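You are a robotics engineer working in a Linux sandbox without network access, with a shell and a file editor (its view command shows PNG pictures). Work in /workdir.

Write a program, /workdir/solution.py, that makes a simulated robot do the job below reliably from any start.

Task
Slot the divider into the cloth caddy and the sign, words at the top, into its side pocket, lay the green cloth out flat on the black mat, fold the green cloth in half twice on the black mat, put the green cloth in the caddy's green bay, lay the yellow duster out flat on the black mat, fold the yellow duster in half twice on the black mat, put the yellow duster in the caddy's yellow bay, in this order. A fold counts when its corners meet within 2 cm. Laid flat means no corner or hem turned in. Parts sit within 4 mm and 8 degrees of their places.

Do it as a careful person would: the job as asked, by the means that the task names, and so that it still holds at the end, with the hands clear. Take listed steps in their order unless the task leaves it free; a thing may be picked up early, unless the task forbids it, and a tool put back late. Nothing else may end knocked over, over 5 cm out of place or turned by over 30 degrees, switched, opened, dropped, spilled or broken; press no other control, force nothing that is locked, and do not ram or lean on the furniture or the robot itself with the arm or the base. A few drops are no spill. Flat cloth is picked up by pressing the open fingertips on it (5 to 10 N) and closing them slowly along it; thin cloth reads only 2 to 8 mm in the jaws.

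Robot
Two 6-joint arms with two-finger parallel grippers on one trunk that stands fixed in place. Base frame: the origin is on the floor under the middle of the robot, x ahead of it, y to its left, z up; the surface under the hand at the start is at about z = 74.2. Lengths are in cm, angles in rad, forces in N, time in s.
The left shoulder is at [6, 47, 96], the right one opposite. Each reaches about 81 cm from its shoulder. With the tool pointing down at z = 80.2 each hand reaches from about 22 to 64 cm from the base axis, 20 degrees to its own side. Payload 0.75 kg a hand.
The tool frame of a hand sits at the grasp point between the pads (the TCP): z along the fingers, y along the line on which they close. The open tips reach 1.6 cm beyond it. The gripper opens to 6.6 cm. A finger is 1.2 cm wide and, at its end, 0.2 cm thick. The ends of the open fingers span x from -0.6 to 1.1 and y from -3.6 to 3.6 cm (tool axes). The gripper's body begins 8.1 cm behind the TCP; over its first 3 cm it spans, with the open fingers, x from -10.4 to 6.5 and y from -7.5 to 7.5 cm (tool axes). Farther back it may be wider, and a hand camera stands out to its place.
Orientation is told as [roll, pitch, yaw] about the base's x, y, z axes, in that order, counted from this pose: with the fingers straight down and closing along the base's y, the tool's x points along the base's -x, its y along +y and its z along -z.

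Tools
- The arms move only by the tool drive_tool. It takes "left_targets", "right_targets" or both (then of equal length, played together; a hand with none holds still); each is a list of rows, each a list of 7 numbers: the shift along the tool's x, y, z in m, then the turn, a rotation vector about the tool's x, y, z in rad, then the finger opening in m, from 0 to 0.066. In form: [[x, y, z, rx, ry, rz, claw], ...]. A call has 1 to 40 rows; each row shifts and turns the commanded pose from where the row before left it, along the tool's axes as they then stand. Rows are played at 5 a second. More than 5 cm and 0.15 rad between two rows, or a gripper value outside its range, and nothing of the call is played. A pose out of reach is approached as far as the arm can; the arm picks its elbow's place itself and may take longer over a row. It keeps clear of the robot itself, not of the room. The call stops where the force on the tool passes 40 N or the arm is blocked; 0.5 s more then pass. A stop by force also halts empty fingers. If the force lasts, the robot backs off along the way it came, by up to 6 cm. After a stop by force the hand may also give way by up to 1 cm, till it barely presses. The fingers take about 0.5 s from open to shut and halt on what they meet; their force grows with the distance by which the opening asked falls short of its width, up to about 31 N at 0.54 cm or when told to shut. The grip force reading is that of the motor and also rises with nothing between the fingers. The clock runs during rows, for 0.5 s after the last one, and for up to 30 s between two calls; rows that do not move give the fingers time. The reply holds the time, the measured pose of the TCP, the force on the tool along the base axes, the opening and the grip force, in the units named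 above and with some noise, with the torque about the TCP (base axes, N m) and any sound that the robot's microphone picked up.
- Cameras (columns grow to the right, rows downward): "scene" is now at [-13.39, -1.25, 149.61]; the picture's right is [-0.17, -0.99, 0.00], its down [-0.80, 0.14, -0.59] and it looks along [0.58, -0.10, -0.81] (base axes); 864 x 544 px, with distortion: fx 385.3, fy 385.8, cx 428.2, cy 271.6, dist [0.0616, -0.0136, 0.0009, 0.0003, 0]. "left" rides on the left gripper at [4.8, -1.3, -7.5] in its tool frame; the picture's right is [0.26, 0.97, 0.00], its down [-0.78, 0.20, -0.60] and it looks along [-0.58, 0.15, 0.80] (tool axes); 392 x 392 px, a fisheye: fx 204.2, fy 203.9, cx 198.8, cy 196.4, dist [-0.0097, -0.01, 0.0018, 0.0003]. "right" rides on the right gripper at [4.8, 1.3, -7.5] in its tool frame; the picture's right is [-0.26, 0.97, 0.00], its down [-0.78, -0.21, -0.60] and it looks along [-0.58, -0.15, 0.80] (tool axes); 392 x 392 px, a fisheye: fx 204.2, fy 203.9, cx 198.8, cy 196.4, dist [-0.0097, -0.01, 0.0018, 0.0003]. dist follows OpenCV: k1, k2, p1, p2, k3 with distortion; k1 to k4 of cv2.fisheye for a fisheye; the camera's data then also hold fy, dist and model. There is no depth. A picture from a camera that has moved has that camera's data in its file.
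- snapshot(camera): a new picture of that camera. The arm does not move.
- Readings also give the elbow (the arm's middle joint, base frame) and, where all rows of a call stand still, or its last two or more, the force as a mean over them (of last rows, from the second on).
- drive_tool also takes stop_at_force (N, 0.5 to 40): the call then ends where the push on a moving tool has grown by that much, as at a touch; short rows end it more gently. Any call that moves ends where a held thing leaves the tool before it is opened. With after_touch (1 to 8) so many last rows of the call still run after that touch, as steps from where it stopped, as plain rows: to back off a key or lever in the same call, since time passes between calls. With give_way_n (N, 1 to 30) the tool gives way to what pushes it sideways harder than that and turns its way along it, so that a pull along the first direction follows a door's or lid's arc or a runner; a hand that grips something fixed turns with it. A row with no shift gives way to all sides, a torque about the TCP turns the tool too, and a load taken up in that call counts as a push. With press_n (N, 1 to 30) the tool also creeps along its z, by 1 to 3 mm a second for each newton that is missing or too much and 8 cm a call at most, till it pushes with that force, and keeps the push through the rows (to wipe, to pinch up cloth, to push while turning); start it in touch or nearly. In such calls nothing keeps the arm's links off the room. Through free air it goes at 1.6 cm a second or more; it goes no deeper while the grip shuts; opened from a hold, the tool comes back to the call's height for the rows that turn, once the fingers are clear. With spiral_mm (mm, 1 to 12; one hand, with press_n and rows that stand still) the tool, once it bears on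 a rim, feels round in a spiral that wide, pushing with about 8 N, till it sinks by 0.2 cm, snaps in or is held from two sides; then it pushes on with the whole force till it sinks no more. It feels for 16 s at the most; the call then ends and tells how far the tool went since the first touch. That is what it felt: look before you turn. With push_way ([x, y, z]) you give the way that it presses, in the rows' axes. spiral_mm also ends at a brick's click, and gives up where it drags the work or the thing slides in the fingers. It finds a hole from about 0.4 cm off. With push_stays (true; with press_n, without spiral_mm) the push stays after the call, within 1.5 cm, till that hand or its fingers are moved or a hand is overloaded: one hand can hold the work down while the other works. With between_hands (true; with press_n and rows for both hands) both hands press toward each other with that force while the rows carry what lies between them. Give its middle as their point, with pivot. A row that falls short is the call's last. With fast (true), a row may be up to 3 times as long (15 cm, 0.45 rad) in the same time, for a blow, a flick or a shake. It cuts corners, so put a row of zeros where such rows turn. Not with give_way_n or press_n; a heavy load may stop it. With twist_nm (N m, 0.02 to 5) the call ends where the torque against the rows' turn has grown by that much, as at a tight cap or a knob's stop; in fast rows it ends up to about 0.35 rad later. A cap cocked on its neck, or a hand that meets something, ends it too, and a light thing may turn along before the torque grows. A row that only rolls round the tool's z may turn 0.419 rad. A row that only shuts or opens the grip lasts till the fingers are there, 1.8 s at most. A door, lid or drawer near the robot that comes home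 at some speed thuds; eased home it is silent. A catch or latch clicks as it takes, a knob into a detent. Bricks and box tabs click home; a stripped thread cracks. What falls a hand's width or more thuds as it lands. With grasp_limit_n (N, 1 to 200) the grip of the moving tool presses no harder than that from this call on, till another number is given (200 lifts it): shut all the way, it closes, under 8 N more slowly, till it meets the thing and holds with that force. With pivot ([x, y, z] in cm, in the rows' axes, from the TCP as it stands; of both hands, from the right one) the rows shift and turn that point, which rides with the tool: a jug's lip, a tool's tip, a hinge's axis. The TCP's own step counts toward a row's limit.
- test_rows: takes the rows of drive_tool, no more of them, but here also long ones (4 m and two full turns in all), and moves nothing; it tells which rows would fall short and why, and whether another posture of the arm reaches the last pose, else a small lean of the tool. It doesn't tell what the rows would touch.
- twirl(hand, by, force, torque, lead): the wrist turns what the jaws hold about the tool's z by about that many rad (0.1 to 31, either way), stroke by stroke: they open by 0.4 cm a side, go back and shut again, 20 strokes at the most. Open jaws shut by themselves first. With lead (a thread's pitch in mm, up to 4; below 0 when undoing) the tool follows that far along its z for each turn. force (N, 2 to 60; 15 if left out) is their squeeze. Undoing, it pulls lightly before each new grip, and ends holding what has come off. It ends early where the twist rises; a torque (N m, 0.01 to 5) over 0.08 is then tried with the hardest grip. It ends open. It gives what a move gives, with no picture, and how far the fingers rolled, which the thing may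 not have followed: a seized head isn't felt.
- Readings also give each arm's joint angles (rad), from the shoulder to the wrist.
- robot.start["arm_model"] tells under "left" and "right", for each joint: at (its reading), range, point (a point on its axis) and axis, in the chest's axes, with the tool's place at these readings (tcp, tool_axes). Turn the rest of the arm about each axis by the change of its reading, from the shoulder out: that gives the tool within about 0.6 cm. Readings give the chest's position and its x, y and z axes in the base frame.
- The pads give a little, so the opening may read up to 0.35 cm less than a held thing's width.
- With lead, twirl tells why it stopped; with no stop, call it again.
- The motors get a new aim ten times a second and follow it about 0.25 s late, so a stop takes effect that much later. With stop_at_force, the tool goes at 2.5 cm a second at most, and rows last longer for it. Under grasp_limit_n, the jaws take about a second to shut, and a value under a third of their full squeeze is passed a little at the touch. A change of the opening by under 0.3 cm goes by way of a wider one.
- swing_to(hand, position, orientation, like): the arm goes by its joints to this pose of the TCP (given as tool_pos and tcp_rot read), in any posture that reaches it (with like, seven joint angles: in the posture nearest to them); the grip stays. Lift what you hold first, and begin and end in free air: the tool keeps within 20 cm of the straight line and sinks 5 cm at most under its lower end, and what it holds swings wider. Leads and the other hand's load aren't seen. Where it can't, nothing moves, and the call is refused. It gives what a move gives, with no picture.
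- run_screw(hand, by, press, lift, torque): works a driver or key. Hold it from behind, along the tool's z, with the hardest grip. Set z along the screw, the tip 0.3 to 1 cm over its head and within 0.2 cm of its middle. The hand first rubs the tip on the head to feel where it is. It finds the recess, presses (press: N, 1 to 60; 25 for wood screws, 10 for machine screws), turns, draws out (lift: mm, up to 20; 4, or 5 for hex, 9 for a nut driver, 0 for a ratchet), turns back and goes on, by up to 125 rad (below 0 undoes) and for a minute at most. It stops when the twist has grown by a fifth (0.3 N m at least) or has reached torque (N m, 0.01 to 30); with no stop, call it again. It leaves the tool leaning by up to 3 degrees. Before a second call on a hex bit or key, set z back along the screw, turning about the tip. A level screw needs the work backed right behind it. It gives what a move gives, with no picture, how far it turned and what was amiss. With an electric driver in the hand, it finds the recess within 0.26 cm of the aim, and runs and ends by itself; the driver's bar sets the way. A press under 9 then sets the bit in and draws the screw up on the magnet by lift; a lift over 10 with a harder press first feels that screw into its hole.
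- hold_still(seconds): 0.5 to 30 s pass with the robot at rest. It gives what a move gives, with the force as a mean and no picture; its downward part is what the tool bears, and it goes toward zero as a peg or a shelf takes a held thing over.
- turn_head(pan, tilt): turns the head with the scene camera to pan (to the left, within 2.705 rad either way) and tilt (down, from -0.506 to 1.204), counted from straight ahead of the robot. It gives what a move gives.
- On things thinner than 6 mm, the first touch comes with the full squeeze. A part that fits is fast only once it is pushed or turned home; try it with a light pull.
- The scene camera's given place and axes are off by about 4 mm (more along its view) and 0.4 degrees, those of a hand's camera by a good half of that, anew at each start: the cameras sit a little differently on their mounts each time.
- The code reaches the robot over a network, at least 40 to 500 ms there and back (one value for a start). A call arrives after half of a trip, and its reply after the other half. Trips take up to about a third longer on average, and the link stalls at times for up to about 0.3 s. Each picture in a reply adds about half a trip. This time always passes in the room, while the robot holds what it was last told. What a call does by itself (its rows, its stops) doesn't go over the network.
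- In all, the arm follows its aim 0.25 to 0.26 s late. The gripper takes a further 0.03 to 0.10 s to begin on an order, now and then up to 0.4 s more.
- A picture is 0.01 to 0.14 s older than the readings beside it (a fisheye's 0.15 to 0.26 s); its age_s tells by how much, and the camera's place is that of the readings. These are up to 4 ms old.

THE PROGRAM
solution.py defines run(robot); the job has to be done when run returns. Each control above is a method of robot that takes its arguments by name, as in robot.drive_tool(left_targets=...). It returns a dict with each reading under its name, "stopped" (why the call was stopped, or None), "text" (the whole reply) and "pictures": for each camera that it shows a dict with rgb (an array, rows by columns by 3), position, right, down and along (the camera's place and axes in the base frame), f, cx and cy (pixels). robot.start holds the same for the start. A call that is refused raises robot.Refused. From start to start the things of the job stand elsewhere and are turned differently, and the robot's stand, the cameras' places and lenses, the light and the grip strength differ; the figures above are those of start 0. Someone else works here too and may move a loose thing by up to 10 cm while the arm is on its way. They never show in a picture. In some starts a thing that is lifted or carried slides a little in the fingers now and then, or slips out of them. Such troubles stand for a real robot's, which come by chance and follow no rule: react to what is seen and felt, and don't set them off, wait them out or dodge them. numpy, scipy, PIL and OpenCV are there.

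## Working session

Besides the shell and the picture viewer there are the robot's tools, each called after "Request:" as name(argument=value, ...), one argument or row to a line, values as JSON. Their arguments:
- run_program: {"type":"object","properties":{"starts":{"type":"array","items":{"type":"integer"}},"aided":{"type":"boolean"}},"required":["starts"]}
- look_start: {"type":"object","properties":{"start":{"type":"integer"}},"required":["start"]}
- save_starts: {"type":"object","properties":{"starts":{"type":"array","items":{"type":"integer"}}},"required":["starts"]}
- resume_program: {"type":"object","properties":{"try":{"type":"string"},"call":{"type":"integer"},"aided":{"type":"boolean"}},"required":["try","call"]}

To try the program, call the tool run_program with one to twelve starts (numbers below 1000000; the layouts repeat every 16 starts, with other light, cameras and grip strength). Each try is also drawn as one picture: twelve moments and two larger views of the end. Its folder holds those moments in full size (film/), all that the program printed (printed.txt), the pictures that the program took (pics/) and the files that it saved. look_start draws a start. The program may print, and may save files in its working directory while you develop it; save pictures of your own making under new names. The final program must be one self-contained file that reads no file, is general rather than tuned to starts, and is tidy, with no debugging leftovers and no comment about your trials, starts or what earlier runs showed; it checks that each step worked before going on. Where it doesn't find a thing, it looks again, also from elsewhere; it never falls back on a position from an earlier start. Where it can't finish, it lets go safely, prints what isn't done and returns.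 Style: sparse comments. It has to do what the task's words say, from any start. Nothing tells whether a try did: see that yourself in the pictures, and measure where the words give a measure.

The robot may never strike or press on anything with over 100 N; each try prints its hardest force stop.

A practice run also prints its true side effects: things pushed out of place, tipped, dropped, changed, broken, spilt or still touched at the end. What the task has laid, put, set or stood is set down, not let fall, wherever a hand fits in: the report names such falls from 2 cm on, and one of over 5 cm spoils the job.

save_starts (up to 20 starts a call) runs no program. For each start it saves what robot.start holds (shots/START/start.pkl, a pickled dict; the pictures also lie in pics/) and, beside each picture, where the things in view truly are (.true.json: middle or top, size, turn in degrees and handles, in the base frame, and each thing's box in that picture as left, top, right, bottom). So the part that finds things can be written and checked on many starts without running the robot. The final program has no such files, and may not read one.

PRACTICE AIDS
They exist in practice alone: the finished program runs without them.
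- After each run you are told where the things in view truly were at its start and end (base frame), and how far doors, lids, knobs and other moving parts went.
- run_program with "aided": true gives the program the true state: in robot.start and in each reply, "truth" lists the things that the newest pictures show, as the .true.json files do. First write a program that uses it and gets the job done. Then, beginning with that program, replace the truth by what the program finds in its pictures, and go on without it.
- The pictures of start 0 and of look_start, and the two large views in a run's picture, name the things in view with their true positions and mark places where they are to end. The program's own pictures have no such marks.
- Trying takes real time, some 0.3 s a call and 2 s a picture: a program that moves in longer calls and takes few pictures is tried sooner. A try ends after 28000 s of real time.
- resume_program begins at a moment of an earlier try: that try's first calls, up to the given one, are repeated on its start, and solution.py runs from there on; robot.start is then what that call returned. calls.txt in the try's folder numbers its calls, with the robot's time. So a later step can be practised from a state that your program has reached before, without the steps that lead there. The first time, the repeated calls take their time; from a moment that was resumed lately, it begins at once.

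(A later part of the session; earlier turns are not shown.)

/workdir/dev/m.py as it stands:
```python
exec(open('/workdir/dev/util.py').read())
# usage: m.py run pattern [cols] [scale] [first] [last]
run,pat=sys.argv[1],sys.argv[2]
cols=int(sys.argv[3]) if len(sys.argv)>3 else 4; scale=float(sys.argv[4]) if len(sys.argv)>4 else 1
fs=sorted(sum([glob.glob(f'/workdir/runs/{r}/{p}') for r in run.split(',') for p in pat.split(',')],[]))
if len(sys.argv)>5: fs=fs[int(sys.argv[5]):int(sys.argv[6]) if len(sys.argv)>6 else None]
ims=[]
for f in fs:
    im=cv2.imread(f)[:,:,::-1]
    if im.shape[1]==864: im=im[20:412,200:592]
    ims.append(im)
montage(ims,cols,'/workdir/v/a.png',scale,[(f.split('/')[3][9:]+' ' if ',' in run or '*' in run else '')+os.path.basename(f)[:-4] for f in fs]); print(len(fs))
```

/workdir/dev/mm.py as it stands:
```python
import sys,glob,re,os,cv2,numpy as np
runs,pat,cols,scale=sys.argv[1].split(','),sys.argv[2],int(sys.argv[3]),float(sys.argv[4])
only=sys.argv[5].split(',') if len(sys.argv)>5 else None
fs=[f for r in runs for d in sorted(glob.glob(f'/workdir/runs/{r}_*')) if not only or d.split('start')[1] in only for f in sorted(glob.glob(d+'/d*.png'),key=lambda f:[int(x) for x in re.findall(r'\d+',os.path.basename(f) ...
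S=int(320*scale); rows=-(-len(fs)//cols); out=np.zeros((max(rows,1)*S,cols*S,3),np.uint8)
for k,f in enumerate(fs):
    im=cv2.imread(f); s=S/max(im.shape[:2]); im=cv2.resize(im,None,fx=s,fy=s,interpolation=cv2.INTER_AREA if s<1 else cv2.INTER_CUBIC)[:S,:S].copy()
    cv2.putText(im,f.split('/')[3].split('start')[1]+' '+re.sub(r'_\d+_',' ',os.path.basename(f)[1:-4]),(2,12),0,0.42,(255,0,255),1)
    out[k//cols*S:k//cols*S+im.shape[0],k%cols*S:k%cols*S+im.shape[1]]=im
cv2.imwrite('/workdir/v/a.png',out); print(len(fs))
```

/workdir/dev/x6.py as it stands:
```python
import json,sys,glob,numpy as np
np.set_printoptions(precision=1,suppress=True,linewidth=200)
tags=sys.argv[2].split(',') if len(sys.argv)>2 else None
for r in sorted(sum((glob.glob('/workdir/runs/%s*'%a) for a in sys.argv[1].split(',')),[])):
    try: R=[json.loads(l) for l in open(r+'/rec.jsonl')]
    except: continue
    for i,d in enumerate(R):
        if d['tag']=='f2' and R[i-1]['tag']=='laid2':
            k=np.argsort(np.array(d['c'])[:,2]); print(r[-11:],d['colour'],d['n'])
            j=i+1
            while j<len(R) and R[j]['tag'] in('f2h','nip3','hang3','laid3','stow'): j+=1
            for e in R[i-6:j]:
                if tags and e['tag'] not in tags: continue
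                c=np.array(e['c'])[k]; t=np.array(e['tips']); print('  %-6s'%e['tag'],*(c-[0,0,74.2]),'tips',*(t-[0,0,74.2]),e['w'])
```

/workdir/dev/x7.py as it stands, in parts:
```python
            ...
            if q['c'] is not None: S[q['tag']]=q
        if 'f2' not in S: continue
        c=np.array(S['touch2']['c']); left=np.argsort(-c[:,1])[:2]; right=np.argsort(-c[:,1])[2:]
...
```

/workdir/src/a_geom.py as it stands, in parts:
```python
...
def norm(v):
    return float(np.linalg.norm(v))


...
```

View /workdir/v/a.png

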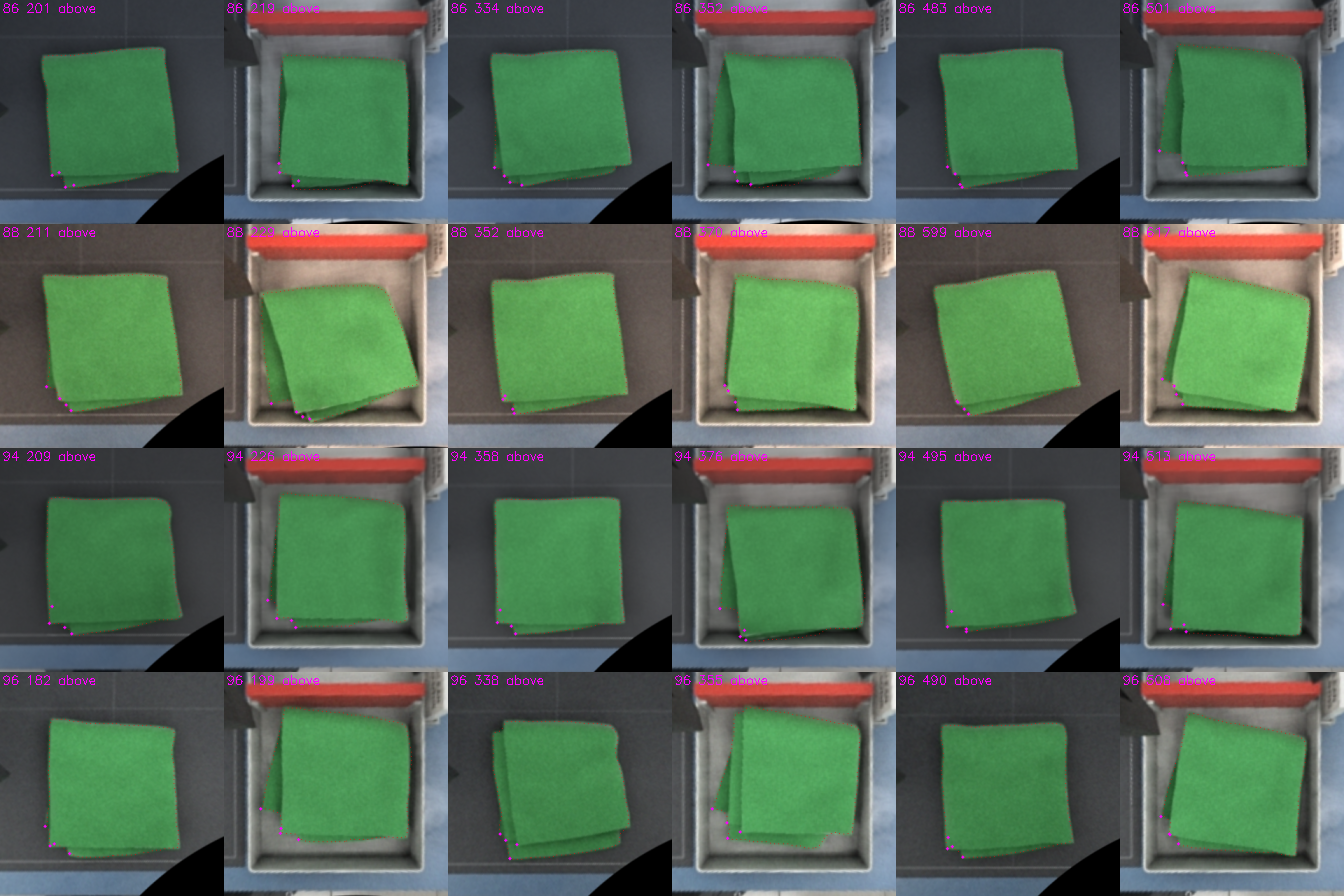

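```bash
cd /workdir; sed -i "s/if 'f2' not in S: continue/if 'f2' not in S or 'laid2' not in S: continue/" dev/x7.py; python dev/x7.py 086 g; python dev/x7.py 086 y; python dev/x6.py 086_start94,086_start86 touch2,nip2,lift2,hang2,laid2,f2
```

```text
86 185 in2.0 F19/24 w [1.02, 1.03] f1 [-0.5  0.1] [-0.2  0.3] | [-0.7 -1.1] [ 0.7  0.7] [-0.8 -0.4] [ 0.8  0.8] z [ 0.6  0.3  1.4  2.4] XY2.4
86 318 in1.2 F19/15 w [0.8, 1.07] f1 [-0.5 -0.1] [-0.2  0.1] | [-0.6 -0.2] [ 1.0  1.7] [-0.8 -1.7] [ 0.5  0.1] z [ 0.8  0.3  1.4  2.2] XY3.8
86 467 in2.0 F24/15 w [1.38, 0.89] f1 [-0.3  0.0] [-0.4  0.0] | [-0.8 -0.4] [ 1.2  1.2] [-1.0 -0.8] [ 0.6 -0.1] z [ 1.0  0.6  1.5  1.8] XY3.0
88 195 in1.2 F24/15 w [0.55, 0.84] f1 [-0.5 -0.3] [ 0.1  0.0] | [-0.7 -0.4] [ 1.5  1.7] [-1.2 -1.2] [ 0.3 -0.1] z [ 0.3  0.8  0.9  1.5] XY4.0
88 336 in2.0 F19/15 w [0.78, 0.88] f1 [-0.3  0.0] [-0.2  0.2] | [-0.6 -0.4] [ 0.8  0.7] [-0.9 -0.8] [ 0.6  0.5] z [ 1.1  0.3  1.8  1.7] XY2.3
88 579 in1.2 F24/24 w [0.76, 0.91] f1 [-0.5  0.2] [-0.3  0.2] | [-0.4 -0.1] [ 0.5  0.8] [-0.7 -1.0] [ 0.6  0.3] z [ 0.4  0.3  1.8  1.4] XY2.2
90 533 in2.0 F24/15 w [0.84, 1.2] f1 [-0.9 -0.7] [-0.5  0.8] | [-0.1 -0.0] [-0.4 -0.0] [-0.6 -0.4] [ 1.0  0.5] z [ 0.3  0.8  1.8  2.0] XY1.8
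94 186 in2.0 F24/24 w [0.73, 1.0] f1 [ 0.0 -0.2] [-0.2 -0.2] | [-0.7 -0.5] [ 1.8  0.9] [-1.3 -1.4] [ 0.2  0.9] z [ 0.3  0.8  0.9  2.3] XY3.9
94 340 in1.2 F24/15 w [0.32, 0.89] f1 [-0.3 -0.4] [ 0.7 -0.2] | [-0.4 -0.4] [ 1.5  0.9] [-1.2 -1.1] [ 0.3  0.6] z [ 0.3  0.4  0.9  2.0] XY3.4
94 479 in2.0 F19/15 w [0.81, 1.27] f1 [-1.0 -1.0] [-0.5 -0.4] | [-0.6 -0.8] [ 1.5  0.8] [-0.7 -1.1] [-0.1  0.9] z [ 0.3  0.9  1.6  1.9] XY2.9
96 166 in1.2 F19/15 w [0.75, 0.85] f1 [-0.3 -0.3] [-0.4 -0.1] | [-0.3  0.1] [ 1.8  1.1] [-1.4 -1.6] [-0.2  0.3] z [ 0.6  0.9  0.6  1.9] XY4.3
96 320 in2.0 F24/15 w [0.65, 0.95] f1 [-0.5 -1.4] [ 2.4 -1.4] | [-1.7 -0.2] [ 1.0  1.1] [ 0.5  0.2] [ 0.2 -1.2] z [ 0.9  0.3  1.4  2.3] XY3.0
96 474 in1.2 F19/24 w [0.85, 0.85] f1 [ 0.1 -0.2] [-0.3  0.2] | [ 0.1  0.0] [ 1.0  0.8] [-1.1 -1.1] [ 0.0  0.3] z [ 0.9  0.3  1.0  1.7] XY2.8
87 179 in2.0 F19/24 w [0.94, 0.73] f1 [-0.4 -0.3] [ 0.7  0.3] | [ 0.2  0.2] [-0.2 -0.1] [-0.4  0.0] [ 0.3 -0.2] z [ 0.2  0.1  0.3  1.1] XY0.7
87 338 in1.2 F19/15 w [0.53, 0.32] f1 [ 0.1 -0.4] [ 1.2 -1.6] | [-0.6 -2.6] [ 0.4 -1.1] [ 0.7  2.4] [-0.5  1.4] z [ 0.1  0.1  0.1  0.7] XY5.2
89 179 in1.2 F24/15 w [0.34, 0.33] f1 [ 0.1 -0.3] [ 1.2  0.3] | [-0.2  0.2] [ 0.6  0.6] [-0.5  0.0] [ 0.1 -0.8] z [ 0.1  0.1  0.7  1.5] XY1.5
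89 386 in2.0 F19/15 w [0.68, 0.83] f1 [ 0.1 -0.8] [ 0.1 -0.5] | [-0.4  0.5] [ 1.9  1.0] [-0.7 -0.7] [-0.8 -0.6] z [ 0.8  0.8  0.3  1.1] XY3.1
89 603 in1.2 F24/24 w [0.35, 0.97] f1 [-1.0 -0.1] [-2.9 -0.1] | [-1.2 -1.8] [ 1.9  3.1] [-0.9 -3.6] [ 0.1  2.2] z [ 0.5  0.3  0.1  0.6] XY7.4
91 173 in2.0 F24/15 w [0.78, 0.46] f1 [ 0.2  0.8] [-2.8  1.0] | [ 1.5  1.9] [ 1.5  1.9] [-2.4 -4.3] [-0.6  0.6] z [ 0.3  0.1  0.1  0.5] XY7.3
91 295 in2.0 F24/15 w [0.34, 0.38] f1 [ 0.9 -0.3] [ 2.4 -1.0] | [ 0.8  0.7] [ 1.1  0.9] [ 0.2  1.2] [-2.2 -2.8] z [ 1.0  0.9  0.6  0.1] XY4.8
91 551 in1.2 F19/24 w [0.32, 0.87] f1 [-0.2 -1.3] [-0.9  1.0] | [-0.8  0.6] [ 1.3  0.8] [-0.4 -0.8] [-0.0 -0.5] z [ 1.0  0.8  1.0  1.1] XY2.3
97 191 in1.2 F19/15 w [0.71, 0.31] f1 [ 0.1  0.1] [ 0.5  0.9] | [-0.1  0.0] [ 0.7  0.4] [-1.0 -0.5] [ 0.5 -0.1] z [ 0.7  0.2  0.1  0.8] XY1.9
97 380 in2.0 F24/15 w [0.31, 0.9] f1 [ 0.3  0.4] [ 0.7  1.4] | [ 0.0  0.7] [ 0.3  1.0] [-1.3 -1.0] [ 1.0 -0.6] z [ 1.2  1.0  0.1  0.5] XY2.6
97 535 in1.2 F19/24 w [0.31, 0.43] f1 [ 0.1  0.0] [-0.2 -0.4] | [-0.3  0.3] [ 0.2  0.4] [ 0.1 -0.1] [ 0.0 -0.7] z [ 0.9  0.7  0.9  1.5] XY1.1
99 481 in2.0 F19/15 w [0.7, 0.94] f1 [ 0.1  1.0] [ 0.1  1.0] | [ 0.8  1.0] [ 0.6  1.4] [-1.6 -1.2] [ 0.2 -1.1] z [ 0.3  0.1  0.6  0.7] XY3.4
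086_start86 g 199
  touch2 [29.4  9.7  1. ] [29.9  9.6  0.3] [ 29.1 -17.5   0.4] [ 28.9 -17.2   1.3] tips [31.1 -4.6  1. ] [41.5 -4.7  0.4] [6.21, 6.39]
  nip2   [29.1  7.   1. ] [29.6  7.1  0.3] [ 28.7 -15.3   0.4] [ 28.5 -14.6   1.3] tips [31.2 -4.4  0.9] [41.2 -4.8  0.1] [1.02, 1.03]
  lift2  [27.2 -4.6  4.1] [28.4 -5.5  2.7] [28.5 -6.3  3.3] [27.7 -6.9  5.1] tips [29.4 -5.6 15.6] [39.  -5.7 15.5] [0.79, 0.93]
  hang2  [20.9  2.9  4.5] [20.5  1.7  3.2] [19.6  1.4  3.6] [18.7  2.6  5.9] tips [20.1  0.8 16.2] [20.5 -8.7 16. ] [0.73, 0.81]
  laid2  [31.9  1.9  0.3] [30.5  0.2  0.6] [30.4  0.8  1.4] [32.1  2.1  2.4] tips [42.5  0.7  2.5] [43.  -8.7  2.2] [0.73, 0.81]
  f2     [31.3  1.8  0.3] [29.9  0.   0.6] [29.8  0.7  1.4] [31.4  1.9  2.4] tips [36.3 35.7 19.8] [ 36.5 -35.8  19.6] [4.41, 4.51]
086_start86 g 332
  touch2 [29.1  9.7  1. ] [29.6  9.8  0.4] [ 28.9 -17.4   0.3] [ 28.7 -17.3   1.1] tips [30.1 -4.2  0.9] [41.  -4.6  0.4] [6.31, 6.26]
  nip2   [28.8  7.3  1. ] [29.3  7.4  0.4] [ 28.3 -14.8   0.3] [ 28.  -14.5   1. ] tips [30.1 -3.9  0.8] [40.7 -4.8  0.2] [0.8, 1.07]
  lift2  [26.7 -4.4  4.1] [27.6 -4.9  2.9] [29.2 -5.4  3.2] [27.9 -7.9  5. ] tips [28.4 -5.3 15.9] [38.5 -5.6 15.7] [0.73, 0.93]
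  hang2  [20.2  3.   4. ] [19.8  1.9  2.9] [19.5 -0.1  3. ] [17.5  1.7  5.1] tips [20.1  1.2 15.9] [20.4 -8.9 15.7] [0.62, 0.96]
  laid2  [32.   2.6  0.3] [30.4  0.7  0.8] [30.2 -0.9  1.4] [31.4  1.   2.2] tips [42.8  0.8  2.4] [43.  -8.9  2.2] [0.6, 0.93]
  f2     [31.8  2.5  0.3] [30.2  0.6  0.8] [30.  -0.9  1.4] [31.3  0.9  2.2] tips [36.5 35.9 19.5] [ 36.4 -35.9  19.3] [4.46, 4.47]
086_start86 g 481
  touch2 [29.2  9.8  0.8] [29.5  9.8  0.3] [ 29.3 -17.5   0.3] [ 28.9 -17.5   0.7] tips [30.7 -4.6  1. ] [40.9 -4.5  0.5] [6.39, 6.23]
  nip2   [29.   7.1  0.7] [29.7  7.8  0.3] [ 28.8 -15.7   0.3] [ 28.5 -15.1   0.8] tips [30.7 -4.4  0.9] [40.6 -4.8  0.2] [1.38, 0.89]
  lift2  [26.8 -4.5  4.8] [27.9 -5.5  2.8] [28.5 -5.9  3. ] [27.8 -6.8  5.2] tips [28.9 -5.5 15.8] [38.4 -5.7 15.7] [0.81, 0.84]
  hang2  [20.9  2.9  4.7] [19.4  1.7  2.8] [19.   1.2  3.1] [18.3  1.9  5.5] tips [20.   0.6 15.9] [20.4 -8.6 15.8] [0.76, 0.78]
  laid2  [32.7  2.8  0.5] [30.6  1.2  1. ] [30.4  0.8  1.4] [32.1  1.5  1.8] tips [42.6  0.3  2.4] [43.1 -8.6  2.3] [0.75, 0.77]
  f2     [31.9  2.6  0.6] [29.9  1.   1. ] [29.7  0.6  1.5] [31.3  1.3  1.8] tips [36.4 35.8 19.5] [ 36.5 -35.9  19.5] [4.5, 4.39]
086_start94 g 207
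  touch2 [30.4 10.1  0.3] [30.4  9.9  0.9] [ 29.7 -17.4   0.3] [ 29.5 -17.6   1.3] tips [31.2 -4.2  0.7] [41.7 -4.8  0.6] [6.4, 6.28]
  nip2   [30.3  7.4  0.3] [30.1  6.9  0.9] [ 29.  -14.9   0.3] [ 28.6 -14.7   1.3] tips [31.9 -4.1  0.6] [41.6 -5.2  0.5] [0.73, 1.0]
  lift2  [28.6 -5.4  3.7] [27.7 -4.9  6. ] [28.3 -6.4  4.1] [27.1 -7.9  5.7] tips [30.1 -5.3 16.2] [38.9 -5.9 15.7] [0.69, 0.92]
  hang2  [20.1 -0.3  3.1] [20.8  1.   5.5] [19.  -0.8  3.3] [18.2  1.2  5.4] tips [21.3 -1.5 16.1] [ 20.8 -10.6  15.8] [0.63, 0.96]
  laid2  [31.4 -0.5  0.3] [33.9  1.   0.7] [30.8 -1.4  0.8] [32.1  0.9  1.7] tips [43.5 -1.6  2.6] [ 43.4 -10.5   2. ] [0.63, 0.96]
  f2     [30.9 -0.4  0.3] [33.4  1.   0.8] [30.3 -1.3  0.9] [31.8  0.9  2.3] tips [37.5 35.6 19.8] [ 36.8 -35.8  19.3] [4.46, 4.46]
086_start94 g 356
  touch2 [29.9  9.5  0.6] [29.6  9.1  1.1] [ 31.  -18.    0.3] [ 31.7 -18.2   1.1] tips [30.8 -4.7  0.4] [42.3 -4.3  0.8] [6.43, 6.28]
  nip2   [30.1  7.1  0.6] [29.6  6.4  0.9] [ 30.4 -15.8   0.3] [ 30.5 -15.6   1.1] tips [30.3 -4.8  0.1] [41.9 -4.6  0.5] [0.32, 0.89]
  lift2  [28.6 -5.1  3.5] [27.8 -4.9  5.1] [28.9 -5.8  3.5] [28.1 -8.   5.4] tips [28.8 -5.8 15.3] [39.7 -5.5 15.6] [0.32, 0.85]
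  hang2  [21.4  1.8  3.7] [21.5  3.   5.6] [20.4  1.1  3.6] [18.9  2.1  5.6] tips [21.   1.3 16. ] [20.8 -9.5 15.9] [0.29, 0.82]
  laid2  [31.5  1.2  0.3] [33.4  2.5  0.4] [30.8  0.5  0.8] [32.3  2.2  1.7] tips [43.5  1.1  2.2] [43.3 -9.3  2.3] [0.29, 0.81]
  f2     [31.4  1.2  0.3] [33.3  2.5  0.4] [30.6  0.5  0.9] [32.1  2.2  2. ] tips [37.2 35.6 19.4] [ 36.8 -36.   19.3] [4.53, 4.54]
086_start94 g 493
  touch2 [31.   9.8  0.5] [30.   8.8  0.9] [ 30.5 -17.5   0.6] [ 30.  -17.9   1.5] tips [31.6 -4.6  0.6] [42.6 -4.9  0.6] [6.3, 6.39]
  nip2   [30.9  7.2  0.6] [30.   6.4  1. ] [ 30.3 -15.    0.6] [ 29.6 -15.1   1.4] tips [31.8 -4.3  0.5] [42.5 -5.   0.6] [0.81, 1.27]
  lift2  [28.7 -4.3  3.6] [27.5 -3.9  5.8] [28.7 -5.6  4.5] [27.9 -6.6  5. ] tips [29.9 -5.6 15.7] [40.  -6.  15.4] [0.75, 0.99]
  hang2  [20.6 -0.3  3.3] [21.   1.   5.2] [19.3 -0.7  4.1] [18.5  1.2  5.5] tips [21.  -1.  15.8] [ 21.3 -11.1  15.8] [0.68, 0.92]
  laid2  [31.8 -0.9  0.3] [34.   0.6  0.9] [31.7 -1.2  1.5] [32.3  0.8  1.9] tips [43.7 -1.3  2.3] [ 43.8 -11.    2.2] [0.68, 0.89]
  f2     [31.3 -0.9  0.3] [33.4  0.7  0.9] [31.2 -1.2  1.6] [31.8  0.8  1.9] tips [37.  35.8 19.6] [ 37.2 -36.   19.7] [4.47, 4.47]
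```

```bash
cd /workdir; cat > dev/x8.py <<'E'
import json,glob,sys,numpy as np
np.set_printoptions(precision=1,suppress=True,linewidth=220,floatmode='fixed',sign=' ')
col=sys.argv[2]; D=[]
xy=lambda f:max(np.linalg.norm((a-b)[:2]) for a in f for b in f)
for d in sorted(sum((glob.glob(f'runs/{r}_start*') for r in sys.argv[1].split(',')),[])):
    try: R=[json.loads(l) for l in open(d+'/rec.jsonl')]
    except: continue
    idx=None;S={}
    for i,r in enumerate(R):
        if r['colour']!=col or r['c'] is None: continue
        if r['tag']=='touch2':
            c=np.array(r['c']); left=np.argsort(-c[:,1])[:2]; right=np.argsort(-c[:,1])[2:]
            L=left[np.argsort(c[left,2])]; Rr=right[np.argsort(c[right,2])]; idx=[L[1],L[0],Rr[0],Rr[1]]
        S[r['tag']]=r
        if r['tag']=='stow' and idx is not None:
            g=lambda t:(np.array(S[t]['c'])[idx]-np.array(S[t]['c']).mean(0))[:,:2]
            print(d[-2:],r['n'],'tow',r['X'].get('tow'),'w',S['nip3']['w'][1],S['laid3']['w'][1],'nip',*(g('nip3')-g('f2h')),'| all',*(g('stow')-g('f2h')),'| rel',*(g('stow')-g('laid3'))[[0,3]],'XY %.1f %.1f'%(xy(g('f2h')),xy(g('stow'))),S['f2h']['box'],r['box'])
            D.append([g('nip3')-g('f2h'),g('laid3')-g('nip3'),g('stow')-g('laid3'),g('stow')-g('f2h')])
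for a,b in zip(np.median(D,0),np.std(D,0)): print(*a,' sd ',*b)
E
python dev/x8.py 086 g; python dev/x8.py 086 y;  python dev/mm.py 086 'above|re2|hang3|laid3' 10 0.5 86,88,94,96
```

```text
86 219 tow 14.5 w 0.92 0.78 nip [-0.0  0.1] [ 0.1 -0.0] [ 0.1 -0.1] [-0.1  0.1] | all [ 0.5  0.4] [-0.2 -0.1] [-0.4 -0.3] [ 0.0 -0.2] | rel [-0.0  0.0] [-0.0  0.1] XY 2.4 3.1 [14.9, 15.5] [15.0, 15.5]
86 352 tow 7.5 w 0.87 0.7 nip [-0.2  0.1] [ 0.0  0.0] [ 0.0 -0.1] [ 0.1 -0.1] | all [ 0.2  1.2] [-0.2 -0.2] [-0.1 -0.4] [ 0.3 -0.5] | rel [ 0.1  0.0] [-0.1  0.0] XY 3.8 5.4 [15.4, 15.8] [15.4, 17.9]
86 501 tow 11 w 0.95 0.76 nip [-0.1  0.1] [ 0.0 -0.0] [ 0.0 -0.0] [ 0.0 -0.0] | all [ 0.3  1.1] [-0.1 -0.4] [-0.1 -0.2] [-0.1 -0.5] | rel [ 0.0 -0.0] [-0.2  0.1] XY 3.0 4.2 [15.0, 15.6] [15.2, 17.3]
88 229 tow 11 w 0.76 0.59 nip [-0.2  0.1] [ 0.0 -0.1] [ 0.1 -0.1] [ 0.0  0.0] | all [-1.0  1.2] [ 0.4 -0.6] [ 0.9 -0.5] [-0.1 -0.1] | rel [-0.1 -0.0] [ 0.0 -0.0] XY 4.0 4.8 [15.4, 15.9] [15.5, 17.1]
88 370 tow 14.5 w 0.84 0.73 nip [-0.1  0.1] [ 0.0 -0.0] [ 0.0 -0.0] [ 0.1 -0.0] | all [ 0.3  0.2] [-0.1 -0.1] [-0.4  0.0] [ 0.2 -0.2] | rel [ 0.0 -0.1] [ 0.0  0.2] XY 2.3 2.9 [14.7, 15.5] [15.3, 15.7]
88 617 tow 7.5 w 0.86 0.74 nip [ 0.0  0.0] [ 0.0  0.0] [-0.1 -0.1] [ 0.1 -0.0] | all [ 0.7  0.6] [-0.2 -0.1] [-0.6 -0.2] [ 0.1 -0.5] | rel [ 0.0 -0.1] [-0.1  0.1] XY 2.2 3.6 [14.7, 15.5] [15.3, 15.7]
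90 569 tow 7.5 w 0.93 0.81 nip [ 0.0  0.0] [ 0.0  0.0] [ 0.0 -0.1] [-0.0  0.0] | all [ 0.0  0.2] [ 0.3  0.8] [-0.4 -0.5] [-0.1 -0.4] | rel [ 0.0  0.0] [ 0.0  0.0] XY 1.8 2.1 [15.0, 15.1] [15.0, 15.5]
94 226 tow 11 w 0.84 0.79 nip [-0.0  0.2] [-0.0 -0.0] [ 0.1 -0.0] [-0.0 -0.1] | all [ 0.1  0.8] [ 0.0 -0.4] [ 0.0 -0.1] [-0.1 -0.4] | rel [ 0.0  0.0] [ 0.0  0.0] XY 3.9 4.5 [15.3, 16.1] [15.5, 15.7]
94 376 tow 14.5 w 0.89 0.79 nip [-0.1  0.3] [ 0.1 -0.0] [ 0.1 -0.0] [-0.1 -0.2] | all [ 0.5  1.4] [-0.2 -0.2] [ 0.3  0.0] [-0.7 -1.2] | rel [ 0.0  0.0] [-0.1  0.0] XY 3.4 4.5 [14.7, 15.8] [15.7, 16.7]
94 513 tow 7.5 w 0.82 0.78 nip [ 0.0  0.1] [ 0.0 -0.1] [ 0.0 -0.1] [ 0.0  0.1] | all [ 0.5  0.7] [ 0.0  0.0] [-0.3 -0.1] [-0.3 -0.6] | rel [ 0.0  0.0] [ 0.0  0.0] XY 2.9 4.0 [15.0, 15.2] [15.4, 16.0]
96 199 tow 7.5 w 0.78 0.68 nip [-0.1  0.1] [-0.1  0.1] [ 0.1 -0.0] [ 0.0 -0.1] | all [ 0.3  1.1] [ 0.0 -0.2] [-0.2 -0.4] [-0.2 -0.6] | rel [ 0.0  0.0] [ 0.0  0.0] XY 4.3 5.7 [15.3, 16.0] [15.3, 17.0]
96 355 tow 11 w 0.88 0.82 nip [-0.1  0.1] [-0.0  0.0] [-0.0 -0.1] [ 0.2 -0.1] | all [ 0.8  0.7] [ 0.0  0.2] [-0.2 -0.3] [-0.7 -0.5] | rel [ 0.0 -0.0] [ 0.0  0.1] XY 3.0 4.3 [15.1, 16.1] [15.5, 16.3]
96 508 tow 14.5 w 0.92 0.82 nip [-0.0  0.0] [-0.0  0.0] [-0.0  0.0] [ 0.1 -0.1] | all [ 0.7  0.4] [-0.5 -0.0] [-0.3  0.1] [ 0.0 -0.5] | rel [ 0.0 -0.0] [ 0.0 -0.0] XY 2.8 3.8 [14.8, 15.5] [15.4, 16.0]
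[-0.1  0.1] [ 0.0 -0.0] [ 0.0 -0.1] [ 0.0 -0.0]  sd  [ 0.1  0.1] [ 0.0  0.0] [ 0.1  0.0] [ 0.1  0.1]
[ 0.4  0.7] [-0.1 -0.2] [-0.2 -0.1] [-0.1 -0.5]  sd  [ 0.4  0.3] [ 0.2  0.3] [ 0.3  0.2] [ 0.3  0.2]
[ 0.0  0.0] [ 0.0  0.0] [ 0.0  0.0] [ 0.0  0.0]  sd  [ 0.0  0.0] [ 0.0  0.0] [ 0.0  0.0] [ 0.1  0.1]
[ 0.3  0.7] [-0.1 -0.1] [-0.2 -0.2] [-0.1 -0.5]  sd  [ 0.5  0.4] [ 0.2  0.3] [ 0.4  0.2] [ 0.3  0.3]
87 231 tow 14.5 w 0.32 0.32 nip [-0.1  0.0] [ 0.0  0.0] [ 0.0  0.0] [ 0.1  0.0] | all [-0.0 -0.1] [ 0.2  0.2] [-0.2 -0.2] [-0.0  0.2] | rel [-0.1 -0.1] [-0.1  0.0] XY 0.7 1.1 [13.9, 14.3] [14.3, 14.5]
89 230 tow 11 w 0.36 0.34 nip [-0.0  0.0] [-0.0 -0.0] [-0.0  0.0] [ 0.1  0.0] | all [ 0.1  1.1] [ 0.1 -0.2] [-0.1 -0.4] [-0.0 -0.4] | rel [-0.0 -0.1] [-0.0  0.0] XY 2.0 3.5 [14.0, 14.7] [14.4, 15.5]
89 438 tow 14.5 w 0.82 0.25 nip [-0.1  0.1] [-0.1  0.0] [ 0.0  0.0] [ 0.0 -0.1] | all [ 4.3  2.3] [ 4.5  3.6] [-2.8 -2.0] [-6.1 -4.0] | rel [ 0.0 -0.0] [-0.1  0.1] XY 3.2 15.4 [14.5, 15.2] [18.4, 19.7]
89 639 tow 7.5 w 0.53 0.29 nip [-0.1  0.1] [ 0.0  0.2] [ 0.1  0.1] [ 0.0 -0.2] | all [ 0.1 -0.8] [ 0.0  1.2] [-0.5  0.8] [ 0.3 -1.1] | rel [ 0.0 -0.0] [ 0.0  0.1] XY 7.4 6.1 [15.0, 16.5] [15.9, 16.0]
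91 329 tow 7.5 w 0.65 0.29 nip [-0.1 -0.1] [-0.1  0.1] [ 0.0  0.0] [ 0.2 -0.1] | all [ 0.6  0.8] [-0.4 -0.9] [ 0.4  1.2] [-0.5 -1.2] | rel [ 0.0  0.0] [ 0.0  0.0] XY 4.8 7.2 [14.2, 16.6] [15.9, 16.8]
91 602 tow 11 w 0.34 0.32 nip [ 0.0  0.1] [ 0.0  0.0] [ 0.0 -0.2] [ 0.0  0.1] | all [ 0.6  1.1] [ 0.2  0.7] [-0.7 -1.2] [-0.3 -0.5] | rel [ 0.0 -0.0] [ 0.0  0.1] XY 2.6 5.2 [14.8, 14.9] [14.6, 16.2]
97 225 tow 7.5 w 0.87 0.71 nip [ 0.0 -0.0] [ 0.0  0.1] [ 0.0 -0.0] [ 0.0 -0.0] | all [ 3.3  2.6] [ 3.0  3.6] [-2.7 -2.3] [-3.6 -3.8] | rel [-0.1 -0.1] [ 0.0  0.0] XY 1.9 9.9 [14.0, 15.0] [18.5, 19.3]
97 418 tow 11 w 0.84 0.25 nip [-0.2  0.0] [-0.1  0.0] [ 0.1 -0.2] [ 0.1  0.1] | all [ 4.1  3.2] [ 3.9  3.2] [-3.6 -2.4] [-4.3 -4.0] | rel [ 0.1  0.0] [-0.1  0.1] XY 2.6 12.0 [15.0, 15.0] [16.3, 22.6]
97 569 tow 14.5 w 0.34 0.25 nip [-0.1 -0.1] [-0.1  0.0] [ 0.0 -0.1] [ 0.1  0.1] | all [ 2.8  0.5] [ 2.3  1.0] [-2.6 -1.1] [-2.5 -0.3] | rel [ 0.1 -0.0] [-0.0  0.1] XY 1.1 5.9 [13.8, 14.5] [14.2, 15.7]
[-0.1  0.0] [-0.0  0.0] [ 0.0  0.0] [ 0.1  0.0]  sd  [ 0.0  0.1] [ 0.0  0.1] [ 0.1  0.1] [ 0.1  0.1]
[ 0.7  1.0] [ 0.2  1.0] [-0.7 -1.0] [-0.7 -1.0]  sd  [ 1.7  1.2] [ 1.8  1.6] [ 1.4  1.2] [ 2.2  1.6]
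[ 0.0 -0.0] [ 0.0 -0.0] [ 0.0  0.0] [-0.0  0.1]  sd  [ 0.1  0.0] [ 0.1  0.0] [ 0.1  0.0] [ 0.0  0.0]
[ 0.6  1.1] [ 0.2  1.0] [-0.7 -1.1] [-0.5 -1.1]  sd  [ 1.7  1.2] [ 1.8  1.6] [ 1.4  1.2] [ 2.2  1.6]
60
```

```bash
cd /workdir; cat dev/p_z.py; ls dev dev/old; grep -ln "pat" dev/*.py | head; grep -h "^M\|^LOOK" runs/086_start86/log.txt | cut -c1-170 | head -30; cat dev/q.sh dev/r.sh dev/s.sh
```

```text
@guarded
def run(robot):
    variant(); f=restore(); TOP[0]=f; h=f.hands; colour=f.colour
    o=h.look(colour,0.15+f.thickness); measure(f,'f1',o)
    f.fold_again(o)
    o=h.look(colour,0.15+2*f.thickness); measure(f,'f2',o)
    f.from_above(o.centre,SURFACE+3*f.thickness)
    f.stow(o); f.stowed()
dev:
calib.pkl
dbg.py
e.py
ed.py
f2.py
f3.py
lint.py
looks.py
m.py
mm.py
mock.py
old
p_c.py
p_calib.py
p_contact.py
p_e.py
p_h.py
p_k.py
p_look.py
p_o.py
p_plates.py
p_play.py
p_r.py
p_s.py
p_t.py
p_u.py
p_v.py
p_w.py
p_x.py
p_y.py
p_z.py
q.sh
queue.txt
r.sh
resume.txt
s.sh
t1.py
t10.py
t11.py
t12.py
t2.py
t3.py
t4.py
t5.py
t6.py
t7.py
t8.py
t9.py
t_bar.py
t_bar2.py
t_bar3.py
t_c.py
t_edge.py
t_f.py
t_f2.py
t_k.py
t_m.py
t_n.py
t_q.py
t_s.py
t_s2.py
t_u.py
t_w.py
t_x.py
util.py
x.py
x2.py
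x3.py
x4.py
x5.py
x6.py
x7.py
x8.py

dev/old:
a_geom.py
b_edges.py
c_arm.py
d_world.py
e_plates.py
f_outline.py
g_hands.py
g_hands2.py
h_spread.py
h_spread2.py
i_fold.py
i_fold2.py
src_0024
src_0110
src_0415
src_0440
dev/dbg.py
dev/e.py
dev/m.py
dev/mm.py
dev/mock.py
dev/p_t.py
dev/p_v.py
dev/t10.py
dev/t_c.py
dev/t_f2.py
M CYCLE 0 {'inset': 2.0, 'farforce': 24, 'force': 19, 'tow': 14.5, 'smooth': 0}
LOOK 80 t 134.7 wall 145 held [] area 0.23 (0.2, [[43.6, 32.6, 74.4], [35.0, 28.3, 74.3], [30.1, 21.3, 74.7], [41.3, 35.4, 78.7]])
LOOK 90 t 163.2 wall 222 held ['left'] area 0.45 (0.47, [[28.5, -3.6, 75.5], [47.3, 10.0, 74.5], [36.7, 32.4, 76.1], [33.6, 5.3, 75.6]])
LOOK 106 t 200.1 wall 321 held ['left', 'right'] area 0.39 (0.35, [[49.7, -26.4, 77.1], [37.3, -6.2, 75.0], [51.2, 14.5, 75.1], [38.5, -5.2, 74.5]])
M   mishap 110 the cloth is not where it was seen
LOOK 113 t 213.8 wall 360 held ['left'] area 0.42 (0.38, [[55.6, -22.4, 75.8], [37.0, -2.7, 75.0], [51.6, 15.0, 75.0], [38.1, -1.8, 74.5]])
LOOK 130 t 256.8 wall 482 held [] area 0.85 (0.86, [[56.1, -15.5, 74.5], [28.4, -17.3, 75.0], [29.1, 9.6, 74.6], [49.4, 11.2, 74.8]])
LOOK 149 t 300.3 wall 566 held [] area 1.0 (1.0, [[58.6, -19.5, 74.9], [31.0, -17.9, 74.9], [32.7, 9.6, 74.7], [60.2, 7.3, 74.6]])
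M g flat0 149 t300 open 1.00 sides [26.8 27.6 27.6 27.6] z [0.7 0.7 0.5 0.4] box [28.1 28.9] at [-2.1  1.4]
M   short [0.95 0.39 0.81 0.82]
LOOK 172 t 343.7 wall 656 held [] area 0.52 (0.5, [[29.7, -18.3, 74.6], [29.5, -17.9, 75.5], [29.7, 9.5, 75.2], [30.3, 9.4, 74.5]])
M g f1 172 t343 WORST 1.0 [-0.6  0.1  0.7] [-0.2  0.4  0.9] box [15.3 28. ] at [-17.9   2.2]
M   leans [0.55, 0.0] [31.1 -4.6] [41.5 -4.8]
M   bar 43.01313279902265 0.35 -4.0
LOOK 199 t 394.9 wall 756 held [] area 0.28 (0.28, [[30.0, 0.3, 75.6], [31.6, 1.5, 76.6], [31.5, 1.4, 74.5], [30.1, -0.4, 74.8]])
M g f2 199 t394 XY 2.4 3d 3.0 [-1.4 -1.8  0.3] [-1.5 -1.1  1.1] [0.1 0.1 2.1] box [14.7 15.9] at [-16.9   7.2]
M g f2h 201 t398 XY 2.4 3d 3.0 [-1.4 -1.8  0.3] [-1.5 -1.1  1.1] [0.1 0.1 2.1] box [14.9 15.5] at [-16.9   7.2]
M   spine 0.8
M   stow 1.4 27.3 room [10.6, 11.3, 10.9, 8.4, 2.8, 0.6]
M g stow 219 t430 XY 3.1 3d 3.2 [2.1 2.3 0. ] [-0.3  0.5  0.7] [1.7 1.8 2. ] box [15.  15.5] at [-7.4  5.6]
M DONE 430.4
M CYCLE 1 {'inset': 1.2, 'farforce': 15, 'force': 19, 'tow': 7.5, 'smooth': 0}
LOOK 221 t 433.9 wall 812 held [] area 0.2 (0.27, [[29.8, -31.1, 75.4], [31.8, -29.8, 76.7], [32.2, -29.3, 74.7], [30.1, -31.6, 74.7]])
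LOOK 234 t 470.5 wall 884 held [] area 0.34 (0.33, [[33.9, -19.0, 75.1], [33.3, -16.8, 74.6], [34.4, 4.6, 74.5], [34.8, -18.5, 74.6]])
LOOK 245 t 496.1 wall 920 held ['left'] area 0.47 (0.49, [[42.1, -5.2, 74.7], [37.4, 8.5, 75.0], [36.6, 32.4, 77.4], [40.9, 6.5, 75.7]])
LOOK 261 t 528.7 wall 982 held ['left', 'right'] area 0.55 (0.51, [[49.2, -26.4, 76.4], [39.8, -5.4, 75.2], [50.8, 14.3, 76.6], [34.7, -4.9, 74.5]])
LOOK 280 t 576.5 wall 1099 held [] area 1.0 (1.0, [[56.7, -19.6, 74.7], [57.8, 8.1, 74.7], [30.2, 8.5, 74.8], [29.3, -18.2, 74.6]])
M g flat0 280 t576 open 1.00 sides [27.4 27.7 27.6 26.7] z [0.5 0.5 0.6 0.4] box [28.2 28.4] at [-4.2  1.2]
M   short [0.85 0.4  0.22 1.03]
LOOK 303 t 619.5 wall 1206 held [] area 0.51 (0.52, [[29.6, -18.0, 74.5], [30.2, 9.7, 74.6], [29.7, 9.7, 75.2], [29.3, -17.8, 75.2]])
cd /workdir; date; for r in $(ls runs | tail -$1); do echo == $r; grep '^M \|Error\|^   !\|pinched\|Mishap' runs/$r/log.txt | sed 's/  */ /g'| cut -c1-200; grep -sh 'hang2\|hang3' runs/$r/rec.jsonl | cut -c1-230; done; python dev/m.py $(ls runs | tail -$1 | paste -sd,) "${2:-d*peek*.png}" ${3:-4} ${4:-1.2}
cd /workdir; N=${1:-$(ls runs | tail -1 | cut -c1-3)}
for r in runs/${N}_*; do echo "== ${r#runs/} seat-tries $(grep -c SEAT $r/log.txt) looks $(grep -c ^LOOK $r/log.txt) alerts $(grep -c '^   !' $r/log.txt)"; grep "^M \|Error\|Trouble:" $r/log.txt | sed 's/^M //; s/  */ /g; s/\[ /[/g; s/ \]/]/g' | cut -c1-170; done
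cd /workdir; date; R=$(ls runs | tail -1); grep -v '^     \[' runs/$R/log.txt | cut -c1-200; python dev/m.py $R 'd*.png' ${1:-6} ${2:-0.8}
```

```bash
cd /workdir; python dev/mm.py 086 'look|nip1|laid1' 10 0.42 89,91
```

```text
85
```

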